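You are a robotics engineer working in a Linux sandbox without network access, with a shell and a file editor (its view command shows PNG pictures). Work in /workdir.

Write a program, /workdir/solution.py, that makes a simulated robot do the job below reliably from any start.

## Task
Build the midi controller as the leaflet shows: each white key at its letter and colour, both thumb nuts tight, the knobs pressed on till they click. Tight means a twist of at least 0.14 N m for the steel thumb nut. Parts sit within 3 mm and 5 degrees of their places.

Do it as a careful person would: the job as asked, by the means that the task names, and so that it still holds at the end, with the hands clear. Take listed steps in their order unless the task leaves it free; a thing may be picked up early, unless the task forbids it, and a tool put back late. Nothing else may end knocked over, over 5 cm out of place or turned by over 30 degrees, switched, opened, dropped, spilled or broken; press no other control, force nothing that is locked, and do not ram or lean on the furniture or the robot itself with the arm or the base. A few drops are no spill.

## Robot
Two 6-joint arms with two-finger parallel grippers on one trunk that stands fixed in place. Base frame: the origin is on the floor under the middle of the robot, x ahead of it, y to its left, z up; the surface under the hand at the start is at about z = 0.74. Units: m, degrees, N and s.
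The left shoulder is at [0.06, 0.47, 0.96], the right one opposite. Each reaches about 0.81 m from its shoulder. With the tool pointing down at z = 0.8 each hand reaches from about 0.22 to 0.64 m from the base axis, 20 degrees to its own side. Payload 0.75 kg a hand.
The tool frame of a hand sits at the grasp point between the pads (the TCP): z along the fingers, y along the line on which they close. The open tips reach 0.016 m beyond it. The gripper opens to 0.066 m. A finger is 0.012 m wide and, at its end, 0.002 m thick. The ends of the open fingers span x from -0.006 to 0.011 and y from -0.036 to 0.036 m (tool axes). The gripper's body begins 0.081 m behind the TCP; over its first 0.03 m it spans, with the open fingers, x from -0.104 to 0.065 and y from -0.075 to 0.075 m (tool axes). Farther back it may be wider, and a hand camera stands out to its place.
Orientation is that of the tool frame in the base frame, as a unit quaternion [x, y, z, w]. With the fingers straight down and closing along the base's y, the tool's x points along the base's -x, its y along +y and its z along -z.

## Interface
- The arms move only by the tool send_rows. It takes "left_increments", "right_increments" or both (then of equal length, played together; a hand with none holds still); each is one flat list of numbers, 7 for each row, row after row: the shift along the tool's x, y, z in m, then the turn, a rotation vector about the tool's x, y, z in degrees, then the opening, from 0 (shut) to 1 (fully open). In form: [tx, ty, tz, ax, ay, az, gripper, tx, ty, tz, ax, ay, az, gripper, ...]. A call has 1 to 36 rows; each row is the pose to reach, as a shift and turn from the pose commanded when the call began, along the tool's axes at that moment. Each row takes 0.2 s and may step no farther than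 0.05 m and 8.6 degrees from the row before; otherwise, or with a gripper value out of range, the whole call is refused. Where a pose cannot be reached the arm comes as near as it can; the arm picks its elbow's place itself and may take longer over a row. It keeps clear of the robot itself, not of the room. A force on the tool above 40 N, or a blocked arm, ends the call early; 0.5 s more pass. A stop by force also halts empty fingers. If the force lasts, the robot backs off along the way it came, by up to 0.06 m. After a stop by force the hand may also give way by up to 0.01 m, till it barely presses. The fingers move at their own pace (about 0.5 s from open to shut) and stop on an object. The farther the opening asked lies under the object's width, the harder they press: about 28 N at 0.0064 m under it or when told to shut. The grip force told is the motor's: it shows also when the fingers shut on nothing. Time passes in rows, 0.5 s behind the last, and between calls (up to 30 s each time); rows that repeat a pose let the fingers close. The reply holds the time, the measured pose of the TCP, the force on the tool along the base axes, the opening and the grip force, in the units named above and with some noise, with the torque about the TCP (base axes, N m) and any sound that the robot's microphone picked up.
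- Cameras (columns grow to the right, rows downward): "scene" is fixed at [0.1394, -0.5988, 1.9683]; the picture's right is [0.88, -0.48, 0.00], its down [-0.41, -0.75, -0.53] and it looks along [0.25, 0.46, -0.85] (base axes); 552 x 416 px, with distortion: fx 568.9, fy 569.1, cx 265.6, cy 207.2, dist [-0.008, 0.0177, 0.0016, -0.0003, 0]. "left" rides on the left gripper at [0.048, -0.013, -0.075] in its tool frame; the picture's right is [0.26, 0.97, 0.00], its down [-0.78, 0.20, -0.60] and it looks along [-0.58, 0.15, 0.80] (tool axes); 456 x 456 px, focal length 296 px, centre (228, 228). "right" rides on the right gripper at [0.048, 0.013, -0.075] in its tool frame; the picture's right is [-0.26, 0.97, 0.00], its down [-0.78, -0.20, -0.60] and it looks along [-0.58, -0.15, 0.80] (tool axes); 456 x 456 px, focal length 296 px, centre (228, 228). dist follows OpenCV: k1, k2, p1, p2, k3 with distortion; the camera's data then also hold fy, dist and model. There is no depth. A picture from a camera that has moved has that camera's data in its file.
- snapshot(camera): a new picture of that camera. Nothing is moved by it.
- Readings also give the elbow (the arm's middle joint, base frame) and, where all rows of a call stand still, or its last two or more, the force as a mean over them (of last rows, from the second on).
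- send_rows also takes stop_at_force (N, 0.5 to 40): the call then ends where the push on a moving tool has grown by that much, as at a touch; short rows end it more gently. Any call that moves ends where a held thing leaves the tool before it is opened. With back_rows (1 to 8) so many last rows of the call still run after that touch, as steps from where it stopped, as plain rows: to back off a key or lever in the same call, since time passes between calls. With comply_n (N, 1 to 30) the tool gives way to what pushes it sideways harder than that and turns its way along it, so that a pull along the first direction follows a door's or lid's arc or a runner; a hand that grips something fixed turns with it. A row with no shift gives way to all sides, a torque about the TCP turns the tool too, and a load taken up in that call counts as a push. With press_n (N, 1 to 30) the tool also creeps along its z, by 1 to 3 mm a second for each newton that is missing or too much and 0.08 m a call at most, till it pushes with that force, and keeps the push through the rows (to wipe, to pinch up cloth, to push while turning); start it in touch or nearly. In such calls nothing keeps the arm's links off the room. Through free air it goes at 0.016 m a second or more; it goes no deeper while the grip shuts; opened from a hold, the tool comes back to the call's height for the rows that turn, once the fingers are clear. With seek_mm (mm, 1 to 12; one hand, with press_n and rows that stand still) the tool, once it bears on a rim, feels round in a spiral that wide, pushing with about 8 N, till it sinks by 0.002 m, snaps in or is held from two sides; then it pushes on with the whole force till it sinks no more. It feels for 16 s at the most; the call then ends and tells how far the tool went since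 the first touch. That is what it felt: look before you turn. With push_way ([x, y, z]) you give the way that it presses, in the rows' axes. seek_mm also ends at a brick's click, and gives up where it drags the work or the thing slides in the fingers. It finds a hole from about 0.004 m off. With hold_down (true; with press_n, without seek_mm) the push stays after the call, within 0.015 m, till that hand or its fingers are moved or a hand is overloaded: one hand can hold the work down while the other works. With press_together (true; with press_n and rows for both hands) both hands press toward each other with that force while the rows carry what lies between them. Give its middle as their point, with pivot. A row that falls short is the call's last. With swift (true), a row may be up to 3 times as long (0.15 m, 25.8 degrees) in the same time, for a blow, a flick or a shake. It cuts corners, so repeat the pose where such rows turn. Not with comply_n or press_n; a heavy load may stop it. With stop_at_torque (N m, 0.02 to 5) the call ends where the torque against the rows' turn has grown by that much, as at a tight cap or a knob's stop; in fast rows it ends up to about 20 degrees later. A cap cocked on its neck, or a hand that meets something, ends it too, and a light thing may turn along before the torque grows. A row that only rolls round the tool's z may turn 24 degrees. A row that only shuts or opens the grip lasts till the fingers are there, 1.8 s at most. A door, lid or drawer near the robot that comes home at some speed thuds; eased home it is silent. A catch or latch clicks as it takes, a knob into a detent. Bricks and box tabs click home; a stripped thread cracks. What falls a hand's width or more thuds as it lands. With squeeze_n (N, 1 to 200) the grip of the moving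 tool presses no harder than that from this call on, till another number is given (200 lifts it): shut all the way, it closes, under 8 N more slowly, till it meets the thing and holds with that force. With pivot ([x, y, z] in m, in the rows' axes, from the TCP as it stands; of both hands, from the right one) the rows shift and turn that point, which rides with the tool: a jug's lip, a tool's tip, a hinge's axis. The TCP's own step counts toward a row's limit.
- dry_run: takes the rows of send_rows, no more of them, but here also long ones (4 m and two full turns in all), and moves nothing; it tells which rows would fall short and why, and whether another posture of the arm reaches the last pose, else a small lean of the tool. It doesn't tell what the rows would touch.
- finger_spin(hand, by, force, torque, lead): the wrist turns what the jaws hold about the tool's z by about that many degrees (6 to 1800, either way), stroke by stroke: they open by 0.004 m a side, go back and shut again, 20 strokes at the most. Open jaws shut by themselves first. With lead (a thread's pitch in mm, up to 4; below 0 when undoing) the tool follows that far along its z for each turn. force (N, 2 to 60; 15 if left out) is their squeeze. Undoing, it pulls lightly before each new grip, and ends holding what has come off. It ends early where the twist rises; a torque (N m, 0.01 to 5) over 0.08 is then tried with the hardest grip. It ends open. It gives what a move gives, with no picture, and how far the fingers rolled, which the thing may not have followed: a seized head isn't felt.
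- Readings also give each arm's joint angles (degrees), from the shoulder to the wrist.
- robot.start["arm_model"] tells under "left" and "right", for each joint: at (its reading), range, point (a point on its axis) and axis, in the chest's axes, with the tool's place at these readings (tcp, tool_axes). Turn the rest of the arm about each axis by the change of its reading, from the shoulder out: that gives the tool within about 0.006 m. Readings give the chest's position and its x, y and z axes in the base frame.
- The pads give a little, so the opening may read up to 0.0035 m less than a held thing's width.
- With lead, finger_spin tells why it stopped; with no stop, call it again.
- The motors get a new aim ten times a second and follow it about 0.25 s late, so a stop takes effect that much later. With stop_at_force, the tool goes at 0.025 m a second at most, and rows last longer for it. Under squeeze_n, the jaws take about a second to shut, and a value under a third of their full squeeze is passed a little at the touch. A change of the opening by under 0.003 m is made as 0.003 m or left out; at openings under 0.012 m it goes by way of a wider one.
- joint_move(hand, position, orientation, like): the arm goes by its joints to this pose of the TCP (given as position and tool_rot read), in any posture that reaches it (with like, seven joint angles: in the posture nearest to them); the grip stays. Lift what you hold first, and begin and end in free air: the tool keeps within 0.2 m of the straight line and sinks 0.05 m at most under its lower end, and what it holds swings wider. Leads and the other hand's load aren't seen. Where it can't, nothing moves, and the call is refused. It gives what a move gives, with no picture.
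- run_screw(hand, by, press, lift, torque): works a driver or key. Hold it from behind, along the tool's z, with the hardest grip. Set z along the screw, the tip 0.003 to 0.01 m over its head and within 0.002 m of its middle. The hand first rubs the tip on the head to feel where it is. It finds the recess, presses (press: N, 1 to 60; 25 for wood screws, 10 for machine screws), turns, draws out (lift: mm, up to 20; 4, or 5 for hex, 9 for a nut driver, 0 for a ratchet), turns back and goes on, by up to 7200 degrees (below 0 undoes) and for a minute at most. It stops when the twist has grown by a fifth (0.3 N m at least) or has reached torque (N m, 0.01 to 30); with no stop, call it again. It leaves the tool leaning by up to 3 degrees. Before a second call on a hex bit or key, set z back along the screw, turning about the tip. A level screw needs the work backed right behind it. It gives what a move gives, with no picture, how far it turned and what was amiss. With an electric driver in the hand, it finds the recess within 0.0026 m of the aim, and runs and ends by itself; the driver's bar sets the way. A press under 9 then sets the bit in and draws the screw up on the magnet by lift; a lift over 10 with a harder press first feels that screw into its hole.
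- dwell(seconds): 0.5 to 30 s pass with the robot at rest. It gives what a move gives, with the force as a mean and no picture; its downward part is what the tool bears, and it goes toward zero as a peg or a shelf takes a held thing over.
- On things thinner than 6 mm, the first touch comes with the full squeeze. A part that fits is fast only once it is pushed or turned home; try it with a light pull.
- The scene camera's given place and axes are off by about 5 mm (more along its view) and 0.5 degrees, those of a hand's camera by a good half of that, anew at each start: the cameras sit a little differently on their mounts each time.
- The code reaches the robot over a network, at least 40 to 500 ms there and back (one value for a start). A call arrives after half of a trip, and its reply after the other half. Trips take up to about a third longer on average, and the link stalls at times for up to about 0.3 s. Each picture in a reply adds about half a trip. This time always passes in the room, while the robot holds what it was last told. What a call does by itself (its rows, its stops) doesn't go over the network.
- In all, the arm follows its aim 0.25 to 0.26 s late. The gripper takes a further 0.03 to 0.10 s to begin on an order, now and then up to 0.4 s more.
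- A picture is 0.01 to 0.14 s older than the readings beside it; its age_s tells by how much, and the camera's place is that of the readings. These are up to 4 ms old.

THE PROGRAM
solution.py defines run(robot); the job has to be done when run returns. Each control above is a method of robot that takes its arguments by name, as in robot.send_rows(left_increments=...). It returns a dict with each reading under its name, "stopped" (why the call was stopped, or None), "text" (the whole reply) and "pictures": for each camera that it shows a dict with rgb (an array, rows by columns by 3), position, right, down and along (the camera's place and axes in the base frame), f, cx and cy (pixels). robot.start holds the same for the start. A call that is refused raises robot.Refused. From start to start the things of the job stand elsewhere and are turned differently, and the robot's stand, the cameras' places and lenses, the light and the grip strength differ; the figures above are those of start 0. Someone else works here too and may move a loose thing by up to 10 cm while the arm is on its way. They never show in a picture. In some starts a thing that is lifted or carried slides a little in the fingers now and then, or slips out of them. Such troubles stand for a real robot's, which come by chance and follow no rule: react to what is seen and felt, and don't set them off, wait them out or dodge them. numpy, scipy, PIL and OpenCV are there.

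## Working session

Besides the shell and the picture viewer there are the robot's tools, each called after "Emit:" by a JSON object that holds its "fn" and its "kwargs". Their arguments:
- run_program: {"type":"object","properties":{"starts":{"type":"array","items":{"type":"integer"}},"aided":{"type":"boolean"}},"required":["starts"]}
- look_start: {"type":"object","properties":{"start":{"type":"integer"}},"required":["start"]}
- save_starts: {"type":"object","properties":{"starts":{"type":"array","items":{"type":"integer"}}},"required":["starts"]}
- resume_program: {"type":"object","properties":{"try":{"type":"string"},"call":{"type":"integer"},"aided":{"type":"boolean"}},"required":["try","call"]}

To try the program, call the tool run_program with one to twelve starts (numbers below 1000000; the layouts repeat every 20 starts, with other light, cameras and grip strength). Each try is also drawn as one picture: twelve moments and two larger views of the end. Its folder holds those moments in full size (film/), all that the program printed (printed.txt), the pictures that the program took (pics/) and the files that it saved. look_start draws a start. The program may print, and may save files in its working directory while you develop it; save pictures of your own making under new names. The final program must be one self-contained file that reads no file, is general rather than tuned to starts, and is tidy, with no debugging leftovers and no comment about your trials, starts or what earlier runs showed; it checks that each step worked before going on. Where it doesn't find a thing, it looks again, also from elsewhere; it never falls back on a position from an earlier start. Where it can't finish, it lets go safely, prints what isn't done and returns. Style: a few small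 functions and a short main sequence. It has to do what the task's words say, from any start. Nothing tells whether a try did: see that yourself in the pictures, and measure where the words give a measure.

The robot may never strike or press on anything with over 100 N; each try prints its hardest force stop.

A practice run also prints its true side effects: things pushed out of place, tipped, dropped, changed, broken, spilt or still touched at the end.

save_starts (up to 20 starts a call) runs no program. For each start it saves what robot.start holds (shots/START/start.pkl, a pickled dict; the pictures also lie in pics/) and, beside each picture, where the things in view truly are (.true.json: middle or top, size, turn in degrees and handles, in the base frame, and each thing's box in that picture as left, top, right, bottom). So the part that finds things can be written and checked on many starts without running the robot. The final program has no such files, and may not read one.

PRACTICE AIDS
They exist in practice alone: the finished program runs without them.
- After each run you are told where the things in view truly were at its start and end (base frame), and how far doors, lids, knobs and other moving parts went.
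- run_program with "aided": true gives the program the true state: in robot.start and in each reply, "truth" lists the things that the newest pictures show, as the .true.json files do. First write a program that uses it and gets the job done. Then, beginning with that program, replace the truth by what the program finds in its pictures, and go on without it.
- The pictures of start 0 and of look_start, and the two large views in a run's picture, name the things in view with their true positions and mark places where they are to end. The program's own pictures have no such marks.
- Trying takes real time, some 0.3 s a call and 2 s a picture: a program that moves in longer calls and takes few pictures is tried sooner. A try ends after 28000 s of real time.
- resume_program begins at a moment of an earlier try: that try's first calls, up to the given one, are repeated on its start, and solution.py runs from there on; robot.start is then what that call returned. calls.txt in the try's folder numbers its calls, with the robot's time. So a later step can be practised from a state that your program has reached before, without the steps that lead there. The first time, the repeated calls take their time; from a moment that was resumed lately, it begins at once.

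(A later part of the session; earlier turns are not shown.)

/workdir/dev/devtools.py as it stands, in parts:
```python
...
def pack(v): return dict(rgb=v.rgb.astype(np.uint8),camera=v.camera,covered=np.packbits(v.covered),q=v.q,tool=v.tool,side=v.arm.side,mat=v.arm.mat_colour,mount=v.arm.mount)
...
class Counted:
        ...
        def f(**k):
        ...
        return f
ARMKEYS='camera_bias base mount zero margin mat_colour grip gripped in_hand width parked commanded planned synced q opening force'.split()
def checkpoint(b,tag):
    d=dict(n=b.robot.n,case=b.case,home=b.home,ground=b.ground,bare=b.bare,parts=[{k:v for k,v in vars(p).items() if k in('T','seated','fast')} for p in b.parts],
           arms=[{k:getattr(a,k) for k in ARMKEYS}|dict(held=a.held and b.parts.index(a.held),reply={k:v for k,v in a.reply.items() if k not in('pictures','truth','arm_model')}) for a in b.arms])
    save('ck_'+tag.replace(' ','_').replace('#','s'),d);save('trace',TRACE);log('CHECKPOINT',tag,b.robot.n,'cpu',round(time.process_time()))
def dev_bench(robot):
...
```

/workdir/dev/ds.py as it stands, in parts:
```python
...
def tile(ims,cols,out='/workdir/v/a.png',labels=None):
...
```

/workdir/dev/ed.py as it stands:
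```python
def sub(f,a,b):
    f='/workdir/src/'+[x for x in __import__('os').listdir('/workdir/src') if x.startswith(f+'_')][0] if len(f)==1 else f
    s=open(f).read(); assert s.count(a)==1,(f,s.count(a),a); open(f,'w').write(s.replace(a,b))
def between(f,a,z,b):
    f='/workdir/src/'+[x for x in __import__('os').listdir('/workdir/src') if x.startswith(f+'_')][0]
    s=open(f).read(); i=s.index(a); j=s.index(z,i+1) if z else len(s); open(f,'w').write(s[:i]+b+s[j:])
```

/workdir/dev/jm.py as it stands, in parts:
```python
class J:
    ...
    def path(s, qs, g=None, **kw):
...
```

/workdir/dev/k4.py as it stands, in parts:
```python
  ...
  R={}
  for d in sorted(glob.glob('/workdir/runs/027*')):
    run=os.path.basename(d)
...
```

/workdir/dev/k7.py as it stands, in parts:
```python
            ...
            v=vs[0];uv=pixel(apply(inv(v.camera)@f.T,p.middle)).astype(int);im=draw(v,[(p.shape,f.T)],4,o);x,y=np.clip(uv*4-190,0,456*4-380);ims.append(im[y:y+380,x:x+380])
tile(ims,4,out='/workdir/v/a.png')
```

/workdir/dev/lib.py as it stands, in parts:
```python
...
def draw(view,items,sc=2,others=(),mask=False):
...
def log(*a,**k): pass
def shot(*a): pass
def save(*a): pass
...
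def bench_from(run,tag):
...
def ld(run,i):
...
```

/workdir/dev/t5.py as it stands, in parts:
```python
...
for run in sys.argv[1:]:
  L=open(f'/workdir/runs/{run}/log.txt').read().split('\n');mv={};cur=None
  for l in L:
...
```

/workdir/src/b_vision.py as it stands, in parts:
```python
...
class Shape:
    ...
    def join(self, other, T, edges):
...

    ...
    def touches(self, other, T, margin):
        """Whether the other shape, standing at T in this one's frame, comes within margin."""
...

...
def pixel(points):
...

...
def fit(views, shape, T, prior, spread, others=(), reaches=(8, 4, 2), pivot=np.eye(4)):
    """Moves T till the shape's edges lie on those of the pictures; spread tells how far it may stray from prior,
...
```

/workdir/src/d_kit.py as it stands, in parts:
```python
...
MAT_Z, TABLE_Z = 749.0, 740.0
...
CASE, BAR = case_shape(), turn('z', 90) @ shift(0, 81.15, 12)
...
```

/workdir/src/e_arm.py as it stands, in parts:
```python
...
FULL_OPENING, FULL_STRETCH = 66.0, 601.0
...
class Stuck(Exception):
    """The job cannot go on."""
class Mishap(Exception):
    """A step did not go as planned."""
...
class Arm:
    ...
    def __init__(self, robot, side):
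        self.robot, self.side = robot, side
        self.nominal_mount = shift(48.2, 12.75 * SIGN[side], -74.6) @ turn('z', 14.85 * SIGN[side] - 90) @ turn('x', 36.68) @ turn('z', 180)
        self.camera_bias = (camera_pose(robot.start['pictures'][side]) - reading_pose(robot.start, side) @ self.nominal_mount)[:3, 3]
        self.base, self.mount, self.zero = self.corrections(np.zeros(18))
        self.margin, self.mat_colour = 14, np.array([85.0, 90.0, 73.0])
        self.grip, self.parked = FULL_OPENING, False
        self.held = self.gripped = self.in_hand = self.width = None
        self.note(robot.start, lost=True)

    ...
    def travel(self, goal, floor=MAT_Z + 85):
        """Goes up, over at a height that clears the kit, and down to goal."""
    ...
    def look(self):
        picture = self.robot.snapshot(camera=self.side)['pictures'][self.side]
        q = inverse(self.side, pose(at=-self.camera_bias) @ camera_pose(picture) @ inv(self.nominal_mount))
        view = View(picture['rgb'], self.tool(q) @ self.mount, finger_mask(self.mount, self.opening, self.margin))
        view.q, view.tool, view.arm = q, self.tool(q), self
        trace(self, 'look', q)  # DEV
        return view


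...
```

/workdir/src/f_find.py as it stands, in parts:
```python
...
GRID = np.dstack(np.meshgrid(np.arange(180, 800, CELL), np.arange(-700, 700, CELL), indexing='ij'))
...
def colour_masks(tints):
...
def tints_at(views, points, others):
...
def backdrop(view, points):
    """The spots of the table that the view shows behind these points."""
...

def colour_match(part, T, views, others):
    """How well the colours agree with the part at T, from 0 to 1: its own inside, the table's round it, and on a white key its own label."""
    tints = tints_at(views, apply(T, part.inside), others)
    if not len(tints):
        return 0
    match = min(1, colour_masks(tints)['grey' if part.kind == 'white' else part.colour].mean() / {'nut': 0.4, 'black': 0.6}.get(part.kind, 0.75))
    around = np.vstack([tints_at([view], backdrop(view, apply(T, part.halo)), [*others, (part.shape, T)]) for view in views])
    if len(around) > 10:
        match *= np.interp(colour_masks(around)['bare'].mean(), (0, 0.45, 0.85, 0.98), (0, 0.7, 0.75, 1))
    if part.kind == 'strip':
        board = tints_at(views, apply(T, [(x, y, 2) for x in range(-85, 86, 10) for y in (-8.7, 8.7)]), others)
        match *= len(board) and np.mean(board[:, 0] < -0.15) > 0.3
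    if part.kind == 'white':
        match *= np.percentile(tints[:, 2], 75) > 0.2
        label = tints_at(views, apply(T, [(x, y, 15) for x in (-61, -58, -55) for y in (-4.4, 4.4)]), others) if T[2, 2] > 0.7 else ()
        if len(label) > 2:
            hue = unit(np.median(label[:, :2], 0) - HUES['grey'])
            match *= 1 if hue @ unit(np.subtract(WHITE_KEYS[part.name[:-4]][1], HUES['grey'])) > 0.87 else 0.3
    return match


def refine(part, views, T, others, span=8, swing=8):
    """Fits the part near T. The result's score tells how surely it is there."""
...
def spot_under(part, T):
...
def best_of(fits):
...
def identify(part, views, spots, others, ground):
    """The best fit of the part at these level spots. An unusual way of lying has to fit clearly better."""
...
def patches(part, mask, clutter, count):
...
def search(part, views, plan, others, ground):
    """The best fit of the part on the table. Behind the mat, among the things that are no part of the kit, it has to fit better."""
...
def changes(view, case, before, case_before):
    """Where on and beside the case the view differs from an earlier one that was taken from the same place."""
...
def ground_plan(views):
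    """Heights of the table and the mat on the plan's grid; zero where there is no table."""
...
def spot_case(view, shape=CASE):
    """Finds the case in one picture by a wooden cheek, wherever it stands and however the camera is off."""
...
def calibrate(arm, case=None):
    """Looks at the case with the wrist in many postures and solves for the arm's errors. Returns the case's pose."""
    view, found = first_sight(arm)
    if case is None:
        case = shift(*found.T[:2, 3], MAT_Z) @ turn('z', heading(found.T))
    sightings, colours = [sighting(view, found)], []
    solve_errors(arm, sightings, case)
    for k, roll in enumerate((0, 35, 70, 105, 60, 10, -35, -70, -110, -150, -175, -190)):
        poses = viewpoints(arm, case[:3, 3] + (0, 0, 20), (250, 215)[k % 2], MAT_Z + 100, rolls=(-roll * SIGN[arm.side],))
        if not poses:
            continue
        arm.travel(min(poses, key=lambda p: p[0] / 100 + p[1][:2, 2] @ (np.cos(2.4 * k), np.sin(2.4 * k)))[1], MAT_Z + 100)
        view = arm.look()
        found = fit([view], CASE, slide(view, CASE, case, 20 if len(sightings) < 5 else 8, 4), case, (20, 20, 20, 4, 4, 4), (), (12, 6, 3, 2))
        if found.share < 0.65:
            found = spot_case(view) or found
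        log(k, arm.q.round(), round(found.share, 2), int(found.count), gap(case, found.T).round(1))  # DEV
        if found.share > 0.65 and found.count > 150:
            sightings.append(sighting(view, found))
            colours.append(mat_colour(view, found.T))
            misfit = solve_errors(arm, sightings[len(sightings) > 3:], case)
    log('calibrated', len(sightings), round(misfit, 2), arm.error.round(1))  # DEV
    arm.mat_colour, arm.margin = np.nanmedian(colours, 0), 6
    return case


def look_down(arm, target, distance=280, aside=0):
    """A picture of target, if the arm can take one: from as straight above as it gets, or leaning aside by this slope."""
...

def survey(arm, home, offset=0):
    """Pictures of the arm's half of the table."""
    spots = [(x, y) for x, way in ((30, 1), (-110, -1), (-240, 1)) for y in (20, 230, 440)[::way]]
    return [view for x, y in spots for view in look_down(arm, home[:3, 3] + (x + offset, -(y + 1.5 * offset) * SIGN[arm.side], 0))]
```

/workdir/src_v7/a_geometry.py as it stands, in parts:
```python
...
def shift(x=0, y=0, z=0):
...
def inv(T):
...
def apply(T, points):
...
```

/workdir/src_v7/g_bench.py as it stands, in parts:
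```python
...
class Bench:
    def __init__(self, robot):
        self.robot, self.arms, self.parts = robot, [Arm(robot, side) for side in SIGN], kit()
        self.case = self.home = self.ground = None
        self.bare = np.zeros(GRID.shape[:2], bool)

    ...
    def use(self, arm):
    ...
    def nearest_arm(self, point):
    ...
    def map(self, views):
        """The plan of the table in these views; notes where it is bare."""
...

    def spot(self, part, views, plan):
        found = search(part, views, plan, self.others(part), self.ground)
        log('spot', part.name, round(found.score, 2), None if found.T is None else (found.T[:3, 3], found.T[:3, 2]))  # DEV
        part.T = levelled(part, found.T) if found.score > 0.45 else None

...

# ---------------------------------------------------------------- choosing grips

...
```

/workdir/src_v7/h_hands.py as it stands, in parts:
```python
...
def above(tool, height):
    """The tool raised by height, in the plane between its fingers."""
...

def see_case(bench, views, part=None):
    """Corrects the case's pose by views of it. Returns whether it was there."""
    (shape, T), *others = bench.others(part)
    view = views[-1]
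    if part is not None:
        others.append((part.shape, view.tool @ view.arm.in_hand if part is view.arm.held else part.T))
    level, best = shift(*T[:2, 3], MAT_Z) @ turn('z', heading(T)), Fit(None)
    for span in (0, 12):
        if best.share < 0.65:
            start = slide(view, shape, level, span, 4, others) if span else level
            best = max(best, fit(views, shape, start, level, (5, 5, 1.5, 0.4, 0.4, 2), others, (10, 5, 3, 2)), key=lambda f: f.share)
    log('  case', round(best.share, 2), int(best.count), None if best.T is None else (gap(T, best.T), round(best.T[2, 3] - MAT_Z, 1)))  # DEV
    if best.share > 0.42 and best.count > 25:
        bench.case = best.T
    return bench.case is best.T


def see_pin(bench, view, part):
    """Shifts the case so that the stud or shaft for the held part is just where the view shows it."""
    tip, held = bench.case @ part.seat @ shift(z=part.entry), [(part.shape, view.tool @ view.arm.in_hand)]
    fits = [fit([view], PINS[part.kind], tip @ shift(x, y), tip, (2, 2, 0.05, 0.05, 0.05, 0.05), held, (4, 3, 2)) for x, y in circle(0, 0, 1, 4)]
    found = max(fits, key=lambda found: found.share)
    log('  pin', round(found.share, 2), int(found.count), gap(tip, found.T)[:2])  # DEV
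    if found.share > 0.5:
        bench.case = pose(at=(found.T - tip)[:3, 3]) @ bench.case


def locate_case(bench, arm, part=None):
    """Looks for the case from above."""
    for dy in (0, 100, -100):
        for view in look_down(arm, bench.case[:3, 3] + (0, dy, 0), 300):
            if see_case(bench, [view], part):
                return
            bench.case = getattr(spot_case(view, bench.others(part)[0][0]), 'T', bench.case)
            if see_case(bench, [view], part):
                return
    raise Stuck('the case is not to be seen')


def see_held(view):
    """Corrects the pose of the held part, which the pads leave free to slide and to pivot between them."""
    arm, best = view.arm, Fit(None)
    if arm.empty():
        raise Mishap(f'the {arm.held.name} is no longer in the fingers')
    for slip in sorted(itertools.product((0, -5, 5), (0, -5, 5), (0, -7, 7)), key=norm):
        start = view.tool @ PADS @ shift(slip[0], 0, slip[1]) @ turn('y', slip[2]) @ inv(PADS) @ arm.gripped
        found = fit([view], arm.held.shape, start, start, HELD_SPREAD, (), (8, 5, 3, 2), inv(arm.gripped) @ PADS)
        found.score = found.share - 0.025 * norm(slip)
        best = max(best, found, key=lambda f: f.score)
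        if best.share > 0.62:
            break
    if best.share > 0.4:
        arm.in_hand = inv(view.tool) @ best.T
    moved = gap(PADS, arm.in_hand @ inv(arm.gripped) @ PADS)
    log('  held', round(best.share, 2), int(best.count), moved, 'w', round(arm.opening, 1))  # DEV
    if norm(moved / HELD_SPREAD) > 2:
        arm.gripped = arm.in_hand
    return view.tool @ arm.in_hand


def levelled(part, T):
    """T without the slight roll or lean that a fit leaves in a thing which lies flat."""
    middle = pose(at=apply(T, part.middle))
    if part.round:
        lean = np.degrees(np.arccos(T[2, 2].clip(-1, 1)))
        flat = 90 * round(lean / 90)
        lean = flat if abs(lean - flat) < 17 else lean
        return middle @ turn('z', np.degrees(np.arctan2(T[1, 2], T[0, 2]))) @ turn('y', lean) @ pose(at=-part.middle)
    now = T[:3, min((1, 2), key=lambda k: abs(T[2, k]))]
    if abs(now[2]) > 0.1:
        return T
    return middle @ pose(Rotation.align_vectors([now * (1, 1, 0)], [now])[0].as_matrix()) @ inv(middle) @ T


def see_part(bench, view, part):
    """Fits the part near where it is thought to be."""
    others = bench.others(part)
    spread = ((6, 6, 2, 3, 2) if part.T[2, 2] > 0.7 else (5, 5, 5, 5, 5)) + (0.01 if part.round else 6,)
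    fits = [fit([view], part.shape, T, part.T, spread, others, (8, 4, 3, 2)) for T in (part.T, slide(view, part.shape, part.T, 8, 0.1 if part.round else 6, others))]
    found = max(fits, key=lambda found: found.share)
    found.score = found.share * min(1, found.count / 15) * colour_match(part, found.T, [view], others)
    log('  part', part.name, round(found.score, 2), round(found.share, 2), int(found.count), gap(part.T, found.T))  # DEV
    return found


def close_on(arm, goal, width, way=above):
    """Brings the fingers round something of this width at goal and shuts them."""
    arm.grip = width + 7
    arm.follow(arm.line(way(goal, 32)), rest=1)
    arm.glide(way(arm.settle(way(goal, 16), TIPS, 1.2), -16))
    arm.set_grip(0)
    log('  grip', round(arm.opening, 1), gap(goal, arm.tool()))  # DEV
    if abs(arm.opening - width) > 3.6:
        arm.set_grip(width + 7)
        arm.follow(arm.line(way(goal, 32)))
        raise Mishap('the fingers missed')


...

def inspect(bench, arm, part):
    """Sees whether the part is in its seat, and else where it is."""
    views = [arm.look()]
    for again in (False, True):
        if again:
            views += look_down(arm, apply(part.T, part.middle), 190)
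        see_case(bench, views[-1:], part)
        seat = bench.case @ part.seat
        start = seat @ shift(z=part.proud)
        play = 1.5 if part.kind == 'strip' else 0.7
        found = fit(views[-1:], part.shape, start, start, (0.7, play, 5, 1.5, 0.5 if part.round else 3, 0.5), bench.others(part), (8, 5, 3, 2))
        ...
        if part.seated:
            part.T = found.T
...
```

```bash
cd /workdir; python3 - <<'E'
import re
g=open('src/g_bench.py').read();h=open('src/h_hands.py').read()
def cut(s,a,z):
    i=s.index(a);j=s.index(z,i+1) if z else len(s);return s[:i]+s[j:],s[i:j]
h,see_case=cut(h,'def see_case','def see_pin')
h,see_pin=cut(h,'def see_pin','def locate_case')
h,_=cut(h,'def locate_case','def see_held')
h,see_held=cut(h,'def see_held','def levelled')
h,levelled=cut(h,'def levelled','def see_part')
h,see_part=cut(h,'def see_part','def close_on')
h,_=cut(h,'def inspect',None)
h,pads=cut(h,'PADS = ','TIPS =')
g,plan=cut(g,'# ---------------------------------------------------------------- choosing grips',None)
g,_=cut(g,'    def spot(self',None)
g=g.replace("self.case = self.home = self.ground = None","self.case = self.home = self.ground = self.before = None")
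see_case=see_case.replace("if part is not None:","if part is not None and part.T is not None:")
g=g.rstrip()+'\n\n\n'+pads+'\n\n'+see_case+'''def locate_case(bench, arm, part=None):
    """Looks for the case from above. Returns the view."""
    for dy in (0, 100, -100):
        for view in look_down(arm, bench.case[:3, 3] + (0, dy, 0), 280):
            if see_case(bench, [view], part):
                return view
            bench.case = getattr(spot_case(view, bench.others(part)[0][0]), 'T', bench.case)
            if see_case(bench, [view], part):
                return view
    raise Stuck('the case is not to be seen')


'''+see_pin+see_held+levelled+see_part+'''def seat_fit(bench, views, part):
    """Fits the part in its seat or just over it."""
    seat, others = bench.case @ part.seat, bench.others(part)
    spread = (0.7, 1.5 if part.kind == 'strip' else 0.7, 5, 1.5, 0.5 if part.round else 3, 0.5)
    starts = itertools.product({0, part.proud}, ((8, 5, 3, 2), (3, 2)))
    found = max((fit(views, part.shape, seat @ shift(z=z), seat, spread, others, reaches) for z, reaches in starts), key=lambda found: found.share)
    found.score = found.share * min(1, found.count / 12) * colour_match(part, found.T, views, others)
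    log('  seat', part.name, round(found.score, 2), round(found.share, 2), int(found.count), (apply(inv(seat) @ found.T, part.holes) - part.holes).ravel())  # DEV
    return found


def sits(bench, part, found):
    """Whether this fit has the part in its seat."""
    T = inv(bench.case @ part.seat) @ found.T
    miss = apply(T, part.holes) - part.holes
    return found.score > 0.4 and T[2, 2] > 0.98 and abs(miss[:, :2]).max() < 2.2 and miss[:, 2].max() < 2.5 + part.proud


def inspect(bench, arm, part):
    """Makes sure, from near and from above, that the part is in its seat, and keeps a picture of the case as it is now."""
    for look in (arm.look, lambda: locate_case(bench, arm, part)):
        view = look()
        see_case(bench, [view], part)
        found = seat_fit(bench, [view], part)
        shot(view, [bench.others(part)[0], (part.shape, found.T)], 'in ' + part.name)  # DEV
        if not sits(bench, part, found):
            raise Mishap(f'the {part.name} does not seem to sit right')
    part.T, part.seated, bench.before = found.T, True, (view, bench.case)


def look_closer(bench, part):
    """Looks from two sides at where the part seems to be. Returns whether it is there."""
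    middle = apply(part.T, part.middle)
    arm = bench.nearest_arm(middle)
    views = [view for aside in (-0.4, 0.4) for view in look_down(arm, middle, 185, aside)]
    near = len(views) and CASE.touches(part.shape, inv(bench.case) @ part.T, 30) and see_case(bench, views, part)
    others = bench.others(part)
    found = best_of([refine(part, views, part.T, others), identify(part, views, [spot_under(part, part.T)], others, bench.ground)])
    if near:
        seated = seat_fit(bench, views, part)
        part.seated = sits(bench, part, seated) and seated.score > found.score - 0.1 or sits(bench, part, found)
        found = seated if part.seated else found
    log('closer', part.name, part.seated, round(found.score, 2), found.T[:3, 3], found.T[:3, 2])  # DEV
    [shot(view, [(part.shape, found.T)], 'closer ' + part.name) for view in views]  # DEV
    part.T = levelled(part, found.T) if part.seated or found.score > 0.4 else None
    if part.seated:
        bench.before = locate_case(bench, arm), bench.case
    return part.T is not None


def find(bench, part):
    """Looks for a part that has got away: in its seat, on the case and on the table round where it was last."""
    part.seated, arm = False, bench.use(bench.before[0].arm)
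    arm.grip = FULL_OPENING
    arm.travel(bench.before[0].tool, MAT_Z + 140)
    view = arm.look()
    views = [view if see_case(bench, [view], part) else locate_case(bench, arm, part)]
    changed = changes(views[0], bench.case, *bench.before)
    spots = patches(part, changed, changed, 2)
    if part.T is not None:
        spots.append(spot_under(part, part.T))
        last = spots[-1][:3, 3] + (0, 0, MAT_Z)
        views += [view for dx in (20, -60) for view in look_down(bench.nearest_arm(last), last + (dx, 0, 0))]
    others = bench.others(part)
    fits = [search(part, views, bench.map(views), others, bench.ground), identify(part, views, spots, others, bench.ground), seat_fit(bench, views[:1], part)]
    log('find', part.name, [(round(f.score, 2), None if f.T is None else f.T[:3, 3].round()) for f in fits], len(spots))  # DEV
    save('find%d' % bench.robot.n, dict(views=[pack(v) for v in views], before=pack(bench.before[0]), case_before=bench.before[1], state=state_of(bench), part=bench.parts.index(part), truth=bench.robot.truth))  # DEV
    for found in sorted(fits, key=lambda found: -found.score):
        part.T = found.T
        if found.score > 0.25 and look_closer(bench, part):
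            return
    part.T = None


def spot_all(bench, views):
    """Finds the loose parts in these views: those that have stayed where they were, then the clear ones, then the rest."""
    plan = bench.map(views)
    loose = sorted((part for part in bench.parts if not part.seated), key=lambda part: -np.ptp(part.corners, axis=0)[0])
    for part in loose:
        if part.T is not None and refine(part, views, part.T, bench.others(part)).score < 0.4:
            part.T = None
    for sure, part in itertools.product((0.65, 0.4), loose):
        if part.T is None:
            found = search(part, views, plan, bench.others(part), bench.ground)
            log('spot', part.name, round(found.score, 2), None if found.T is None else (found.T[:3, 3], found.T[:3, 2]))  # DEV
            part.T = levelled(part, found.T) if found.score > sure else None


def survey(bench):
    """Looks over the whole table, each time from other places, and more closely at the parts that have toppled."""
    views, offset = [], next(bench.offsets)
    for arm in bench.arms:
        if not arm.calibrated:
            bench.case = bench.home = calibrate(bench.use(arm), bench.home)
        views += sweep(bench.use(arm), bench.home, offset)
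    if bench.ground is None:
        bench.ground = ground_plan(views)
    spot_all(bench, views)
    save('survey%d' % offset, dict(case=bench.case, views=[pack(v) for v in views]))  # DEV
    for part in bench.parts:
        if part.T is not None and part.T[2, 2] < 0.9:
            look_closer(bench, part)


'''
g=g.replace("        self.bare = np.zeros(GRID.shape[:2], bool)","        self.bare, self.offsets = np.zeros(GRID.shape[:2], bool), itertools.cycle((0, 25, -25))")
open('src/g_bench.py','w').write(g);open('src/h_hands.py','w').write(h.rstrip()+'\n\n\n');open('src/g_plan.py','w').write(plan.rstrip()+'\n\n\n')
E
mv src/h_hands.py src/i_hands.py; mv src/g_plan.py src/h_plan.py
cat > /tmp/e.py <<'E'
from ed import *
sub('f','def survey(arm, home, offset=0):','def sweep(arm, home, offset):')
sub('f',"arm.mat_colour, arm.margin = np.nanmedian(colours, 0), 6","arm.mat_colour, arm.calibrated = np.nanmedian(colours, 0), True")
sub('e',"self.margin, self.mat_colour = 14, np.array","self.calibrated, self.mat_colour = False, np.array")
sub('e',"self.opening, self.margin))","self.opening, 6 if self.calibrated else 14))")
sub('/workdir/dev/devtools.py',"zero margin mat_colour","zero calibrated mat_colour")
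sub('/workdir/dev/devtools.py','''def checkpoint(b,tag):
    d=dict(''','''def state_of(b):
    return dict(''')
sub('/workdir/dev/devtools.py','''    save('ck_'+tag.replace(' ','_').replace('#','s'),d);''','''def checkpoint(b,tag):
    save('ck_'+tag.replace(' ','_').replace('#','s'),state_of(b));''')
E
dev/py /tmp/e.py
cat > dev/s1.py <<'E'
from lib import *
R={}
for d in sorted(glob.glob('/workdir/runs/027*'))[int(sys.argv[1])::2]:
    run=os.path.basename(d)
    if '33' in run: continue
    b=bench_from(run,'survey');names=[p.name for p in b.parts]
    for l in open(d+'/log.txt'):
        w=l.split()
        if w[:1]==['shot'] and w[2]=='in':
            D,v=ld(run,int(w[1]));k=names.index(' '.join(w[3:]));v.arm.held=None
            for i,p in enumerate(b.parts): p.seated=i<k;p.T=None
            b.case=D['items'][0];p=b.parts[k];f=seat_fit(b,[v],p);m=(apply(inv(b.case@p.seat)@f.T,p.holes)-p.holes).ravel()
            R.setdefault(p.kind,[]).append((f.score,f.share))
            if not sits(b,p,f) or p.kind!='white': print(run[-2:],w[1],p.name,sits(b,p,f),round(f.score,2),round(f.share,2),int(f.count),m.round(1))
            p.seated=True
            if k+1<19:
                q=b.parts[k+1];f=seat_fit(b,[v],q);R.setdefault('empty '+q.kind,[]).append((f.score,f.share))
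for k in R: print(k,len(R[k]),np.percentile(np.array(R[k])[:,0],(0,5,50,95,100)),np.percentile(np.array(R[k])[:,1],(0,5,50,95,100)))
E
cd dev; (./py s1.py 0 > /tmp/o1 2>&1 & ./py s1.py 1 > /tmp/o2 2>&1; wait); cat /tmp/o1 /tmp/o2
```

```text
20 9 contact strip True 0.69 0.69 203 [-0.1 -0.4 -0.6 -0.1 -0.1 -0.9]
20 29 F key False 0.98 0.98 109 [-0.  -0.6  2.8 -0.  -0.4  1.7]
22 5 contact strip True 0.66 0.66 175 [ 0.2  0.  -1.7  0.2  0.6 -3. ]
24 7 contact strip True 0.6 0.6 176 [-0.2 -0.1 -0.2 -0.2  0.2  0.4]
26 7 contact strip True 0.62 0.62 179 [-0.2  0.5 -0.3 -0.2  0.2  0.3]
26 47 B key False 0.98 0.98 124 [-0.   0.1  2.9 -0.  -0.   1.2]
28 5 contact strip True 0.66 0.66 171 [-0.   0.3 -1.6 -0.   0.3 -2.4]
28 25 F key False 0.98 0.98 121 [-0.1 -0.4  2.8 -0.1 -0.2  1.7]
28 63 C# key False 0.58 0.58 137 [0.  1.  5.2 0.1 0.6 2.3]
28 64 C# key False 0.68 0.68 145 [-0.4  0.4 14.   0.2  0.3  4.9]
35 5 contact strip True 0.67 0.67 175 [ 0.1 -0.4 -1.6  0.1 -0.3 -2.7]
strip 6 [0.6  0.61 0.66 0.68 0.69] [0.6  0.61 0.66 0.68 0.69]
empty white 43 [0.   0.   0.   0.04 0.06] [0.06 0.08 0.18 0.41 0.57]
white 41 [0.91 0.94 0.98 0.99 0.99] [0.91 0.94 0.98 0.99 0.99]
empty black 6 [0.   0.   0.   0.41 0.44] [0.   0.   0.   0.41 0.44]
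black 2 [0.58 0.58 0.63 0.67 0.68] [0.58 0.58 0.63 0.67 0.68]
21 8 contact strip True 0.74 0.74 178 [-0.1  0.7 -1.2 -0.1  0.7 -1.8]
21 13 C key False 0.92 0.92 101 [-0.1 -0.1  2.3  0.2 -1.6  7. ]
21 14 C key False 0.97 0.97 166 [-0.4  0.1  0.3 -0.1 -1.6  6.8]
23 7 contact strip True 0.56 0.56 154 [ 0.  -0.3 -0.6  0.  -0.3 -1.1]
23 17 D key False 0.98 0.98 125 [ 0.1 -0.5  3.1  0.1 -0.3  1.5]
23 28 F key False 0.99 0.99 128 [-0.1 -0.7  3.  -0.1 -0.2  0.8]
23 60 C# key False 0.37 0.37 78 [ 0.1 -0.3  0.9  0.1 -0.4  0.5]
23 61 C# key False 0.36 0.36 52 [-0.  -0.1  0.3 -0.  -0.1 -0.2]
23 66 D# key True 0.5 0.5 82 [-0.1 -0.4  0.4 -0.1 -0.6 -0.8]
23 71 F# key True 0.55 0.55 85 [-0.1  0.6  1.5 -0.1 -0.2  0.6]
23 72 F# key True 0.44 0.44 63 [-0.   0.   1.2 -0.  -0.2  0.2]
23 77 G# key True 0.63 0.63 84 [ 0.2  0.1 -0.5  0.2 -0.1 -0.7]
23 78 G# key True 0.41 0.41 58 [-0.1  0.2  1.2 -0.1  0.1  0.3]
25 5 contact strip True 0.66 0.66 187 [-0.1  0.1 -1.3 -0.1  0.  -1.8]
25 10 C key False 0.0 0.94 107 [ 0.1 -0.1  0.1  0.1  0.2  0.3]
25 30 G key False 0.98 0.98 141 [-0.  -0.3  2.8 -0.  -0.1  1.6]
25 56 C# key True 0.57 0.57 99 [ 0.1 -0.1 -0.4  0.1  0.1  0.1]
25 63 D# key True 0.69 0.69 122 [0.  0.1 0.2 0.  0.2 0.4]
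27 5 contact strip True 0.66 0.66 164 [-0.3 -1.8  0.2 -0.3 -1.1 -1.7]
27 10 C key False 0.99 0.99 113 [-0.1  0.1  2.9 -0.  -0.1  3.6]
27 16 D key False 0.98 0.98 110 [-0.  -0.2  3.3 -0.  -0.   2.8]
27 25 E key False 0.37 0.97 114 [ 0.1  0.2  0.4  0.1 -0.1  0.7]
27 32 F key False 0.99 0.99 122 [-0.3 -0.4  2.9 -0.3 -0.4  1.1]
27 78 C# key True 0.64 0.64 107 [-0.2  0.6  0.5 -0.2  0.3 -0.7]
27 83 D# key True 0.66 0.66 114 [-0.1 -0.2  1.3 -0.1 -0.1  0.9]
27 88 F# key True 0.65 0.65 86 [-0.1 -0.4  0.7 -0.1 -0.4  0.4]
27 93 G# key True 0.82 0.82 104 [ 0.   0.2 -0.   0.   0.2  0.4]
27 98 A# key True 0.6 0.6 92 [ 0.  -0.2  1.6  0.  -0.5  0.9]
27 103 control rail True 0.59 0.59 175 [-0.3 -1.5  0.4 -0.3  0.6  1.6]
27 109 left thumb nut True 0.95 0.95 40 [-0.1  0.2  4.8]
27 114 right thumb nut True 0.99 0.99 39 [-0.  -0.6  4. ]
27 119 orange knob True 0.67 0.98 23 [0.2 0.4 1.7]
27 124 green knob True 0.88 0.88 21 [-0.2  0.7  0.8]
38 7 contact strip False 0.62 0.62 159 [-0.4 -2.8  0.3 -0.4 -2.9 -1.9]
38 8 contact strip False 0.0 0.39 142 [ 0.2 -0.   1.   0.2  0.   2.4]
strip 6 [0.   0.14 0.64 0.72 0.74] [0.39 0.43 0.64 0.72 0.74]
empty white 35 [0. 0. 0. 0. 0.] [0.05 0.08 0.19 0.32 0.39]
white 32 [0.   0.64 0.98 0.99 0.99] [0.85 0.9  0.98 0.99 0.99]
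empty black 16 [0.   0.   0.22 0.32 0.34] [0.   0.   0.22 0.32 0.34]
black 14 [0.36 0.36 0.59 0.74 0.82] [0.36 0.36 0.59 0.74 0.82]
empty rail 1 [0. 0. 0. 0. 0.] [0.16 0.16 0.16 0.16 0.16]
rail 1 [0.59 0.59 0.59 0.59 0.59] [0.59 0.59 0.59 0.59 0.59]
empty nut 2 [0.   0.   0.02 0.04 0.04] [0.   0.01 0.1  0.19 0.2 ]
nut 2 [0.95 0.95 0.97 0.99 0.99] [0.95 0.95 0.97 0.99 0.99]
empty knob 2 [0. 0. 0. 0. 0.] [0.   0.   0.02 0.03 0.04]
knob 2 [0.67 0.68 0.77 0.87 0.88] [0.88 0.88 0.93 0.97 0.98]
```

```bash
cd /workdir/dev; cat > s2.py <<'E'
from lib import *
ims=[]
for run,i in (('027_start23',60),('027_start23',61),('027_start23',78),('027_start27',83),('027_start25',56),('027_start27',98)):
    b=bench_from(run,'survey');names=[p.name for p in b.parts];D,v=ld(run,i);k=names.index(D['tag'][3:]);v.arm.held=None
    for j,p in enumerate(b.parts): p.seated=j<k;p.T=None
    b.case=D['items'][0];p=b.parts[k];f=seat_fit(b,[v],p);uv=pixel(apply(inv(v.camera)@f.T,p.middle)).astype(int)
    im=draw(v,[(p.shape,f.T)],3,b.others(p));x,y=np.clip(uv*3-250,0,456*3-500);ims.append(im[y:y+500,x:x+500])
tile(ims,3,out='/workdir/v/a.png')
E
./py s2.py
```

```text
(no output)
```

View /workdir/v/a.png

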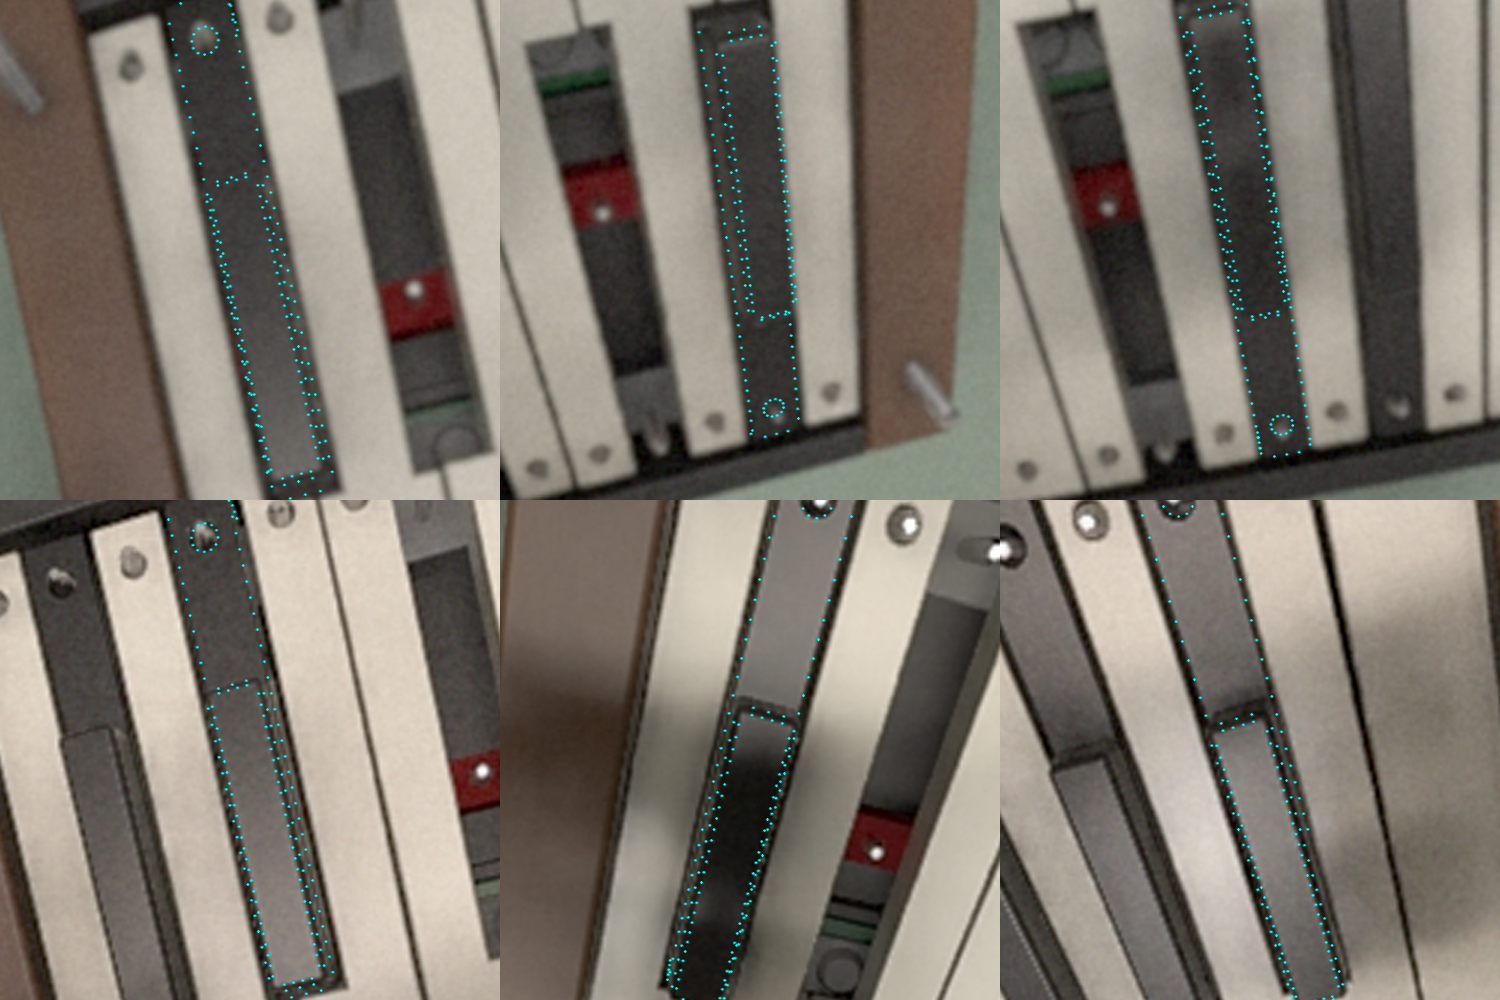

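```bash
cd /workdir; cat > /tmp/e.py <<'E'
from ed import *
between('f','def colour_match','    if part.kind == \'strip\':','''def stands_out(part, T, views, others):
    """How well the part at T is set off by bare table round it, from 0 to 1, as far as the table shows there."""
    around = np.vstack([tints_at([view], backdrop(view, apply(T, part.halo)), [*others, (part.shape, T)]) for view in views])
    if len(around) < 0.15 * len(part.halo) * len(views):
        return 1
    return np.interp(colour_masks(around)['bare'].mean(), (0, 0.45, 0.85, 0.98), (0, 0.7, 0.75, 1))


def colour_match(part, T, views, others):
    """How well the colours agree with the part at T, from 0 to 1; a white key's label has to be its own."""
    tints = tints_at(views, apply(T, part.inside), others)
    if not len(tints):
        return 0
    masks = colour_masks(tints)
    match = min(1, masks['grey' if part.kind == 'white' else part.colour].mean() / {'nut': 0.4, 'black': 0.6}.get(part.kind, 0.75))
    if part.kind == 'black':
        match *= masks['felt'].mean() < 0.02
''')
sub('f',"colour_match(part, found.T, views, others)\n    return found","colour_match(part, found.T, views, others) * stands_out(part, found.T, views, others)\n    return found")
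sub('g',"colour_match(part, found.T, [view], others)\n","colour_match(part, found.T, [view], others) * stands_out(part, found.T, [view], others)\n")
sub('g',"    return found.score > 0.4 and T[2, 2] > 0.98 and abs(miss[:, :2]).max() < 2.2 and miss[:, 2].max() < 2.5 + part.proud",
"""    sure = found.score > {'white': 0.6, 'black': 0.33}.get(part.kind, 0.4)
    return sure and T[2, 2] > 0.98 and abs(miss[:, :2]).max() < 2.2 and miss[:, 2].max() < 3.7 + part.proud""")
between('g','    for look in (arm.look','def look_closer','''    near = arm.look()
    see_case(bench, [near], part)
    against_case = inv(bench.case) @ near.camera
    far = locate_case(bench, arm, part)
    near.camera = bench.case @ against_case
    found = seat_fit(bench, [near, far], part)
    [shot(view, [bench.others(part)[0], (part.shape, found.T)], 'in ' + part.name) for view in (near, far)]  # DEV
    if not sits(bench, part, found):
        raise Mishap(f'the {part.name} does not seem to sit right')
    part.T, part.seated, bench.before = found.T, True, (far, bench.case)


''')
E
dev/py /tmp/e.py; cd dev; sed -i "s/if not sits(b,p,f) or p.kind!='white': print(/if not sits(b,p,f): print(/" s1.py;  (./py s1.py 0 > /tmp/o1 2>&1 & ./py s1.py 1 > /tmp/o2 2>&1; wait); cat /tmp/o1 /tmp/o2
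```

```text
28 63 C# key False 0.58 0.58 137 [0.  1.  5.2 0.1 0.6 2.3]
28 64 C# key False 0.68 0.68 145 [-0.4  0.4 14.   0.2  0.3  4.9]
strip 6 [0.6  0.61 0.66 0.68 0.69] [0.6  0.61 0.66 0.68 0.69]
empty white 43 [0.   0.   0.   0.04 0.06] [0.06 0.08 0.18 0.41 0.57]
white 41 [0.91 0.94 0.98 0.99 0.99] [0.91 0.94 0.98 0.99 0.99]
empty black 6 [0. 0. 0. 0. 0.] [0.   0.   0.   0.41 0.44]
black 2 [0.58 0.58 0.63 0.67 0.68] [0.58 0.58 0.63 0.67 0.68]
21 13 C key False 0.92 0.92 101 [-0.1 -0.1  2.3  0.2 -1.6  7. ]
21 14 C key False 0.97 0.97 166 [-0.4  0.1  0.3 -0.1 -1.6  6.8]
25 10 C key False 0.0 0.94 107 [ 0.1 -0.1  0.1  0.1  0.2  0.3]
27 25 E key False 0.37 0.97 114 [ 0.1  0.2  0.4  0.1 -0.1  0.7]
38 7 contact strip False 0.62 0.62 159 [-0.4 -2.8  0.3 -0.4 -2.9 -1.9]
38 8 contact strip False 0.0 0.39 142 [ 0.2 -0.   1.   0.2  0.   2.4]
strip 6 [0.   0.14 0.64 0.72 0.74] [0.39 0.43 0.64 0.72 0.74]
empty white 35 [0. 0. 0. 0. 0.] [0.05 0.08 0.19 0.32 0.39]
white 32 [0.   0.64 0.98 0.99 0.99] [0.85 0.9  0.98 0.99 0.99]
empty black 16 [0. 0. 0. 0. 0.] [0.   0.   0.22 0.32 0.34]
black 14 [0.36 0.36 0.59 0.74 0.82] [0.36 0.36 0.59 0.74 0.82]
empty rail 1 [0. 0. 0. 0. 0.] [0.16 0.16 0.16 0.16 0.16]
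rail 1 [0.59 0.59 0.59 0.59 0.59] [0.59 0.59 0.59 0.59 0.59]
empty nut 2 [0.   0.   0.02 0.04 0.04] [0.   0.01 0.1  0.19 0.2 ]
nut 2 [0.95 0.95 0.97 0.99 0.99] [0.95 0.95 0.97 0.99 0.99]
empty knob 2 [0. 0. 0. 0. 0.] [0.   0.   0.02 0.03 0.04]
knob 2 [0.67 0.68 0.77 0.87 0.88] [0.88 0.88 0.93 0.97 0.98]
```

```bash
cd /workdir/dev; cat > s3.py <<'E'
from lib import *
ims=[]
for run,i in (('027_start25',10),('027_start27',25),('027_start27',119)):
    b=bench_from(run,'survey');names=[p.name for p in b.parts];D,v=ld(run,i);k=names.index(D['tag'][3:]);v.arm.held=None
    for j,p in enumerate(b.parts): p.seated=j<k;p.T=None
    b.case=D['items'][0];p=b.parts[k];f=seat_fit(b,[v],p);t=tints_at([v],apply(f.T,p.inside),b.others(p));m=colour_masks(t)
    print(len(t),np.percentile(t,(10,50,75),axis=0).T,{k:round(x.mean(),2) for k,x in m.items() if x.any()},v.arm.mat_colour)
    ims.append(draw(v,[(p.shape,f.T)],1,b.others(p)))
tile(ims,3,out='/workdir/v/a.png')
E
./py s3.py
```

```text
86 [[ 0.15  0.16  0.16]
 [-0.01  0.02  0.04]
 [-0.47  0.05  0.17]] {'grey': np.float64(0.8), 'cheek': np.float64(0.12), 'felt': np.float64(0.08), 'bare': np.float64(0.12), 'white': np.float64(0.2), 'dark': np.float64(0.4), 'black': np.float64(0.83), 'strip': np.float64(0.8), 'table': np.float64(0.12), 'steel': np.float64(0.8)} [79.73 88.06 74.12]
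91 [[ 0.04  0.06  0.09]
 [-0.24  0.04  0.05]
 [ 1.13  1.37  1.38]] {'mat': np.float64(0.57), 'grey': np.float64(0.29), 'wood': np.float64(0.12), 'cheek': np.float64(0.01), 'orange': np.float64(0.01), 'bare': np.float64(0.7), 'white': np.float64(0.29), 'strip': np.float64(0.29), 'table': np.float64(0.13), 'steel': np.float64(0.29)} [60.04 61.41 49.97]
100 [[ 0.56  0.6   0.64]
 [-0.66 -0.46 -0.39]
 [ 0.49  0.59  0.65]] {'wood': np.float64(0.76), 'orange': np.float64(0.51), 'bare': np.float64(0.76), 'table': np.float64(0.76)} [70.83 75.28 63.99]
```

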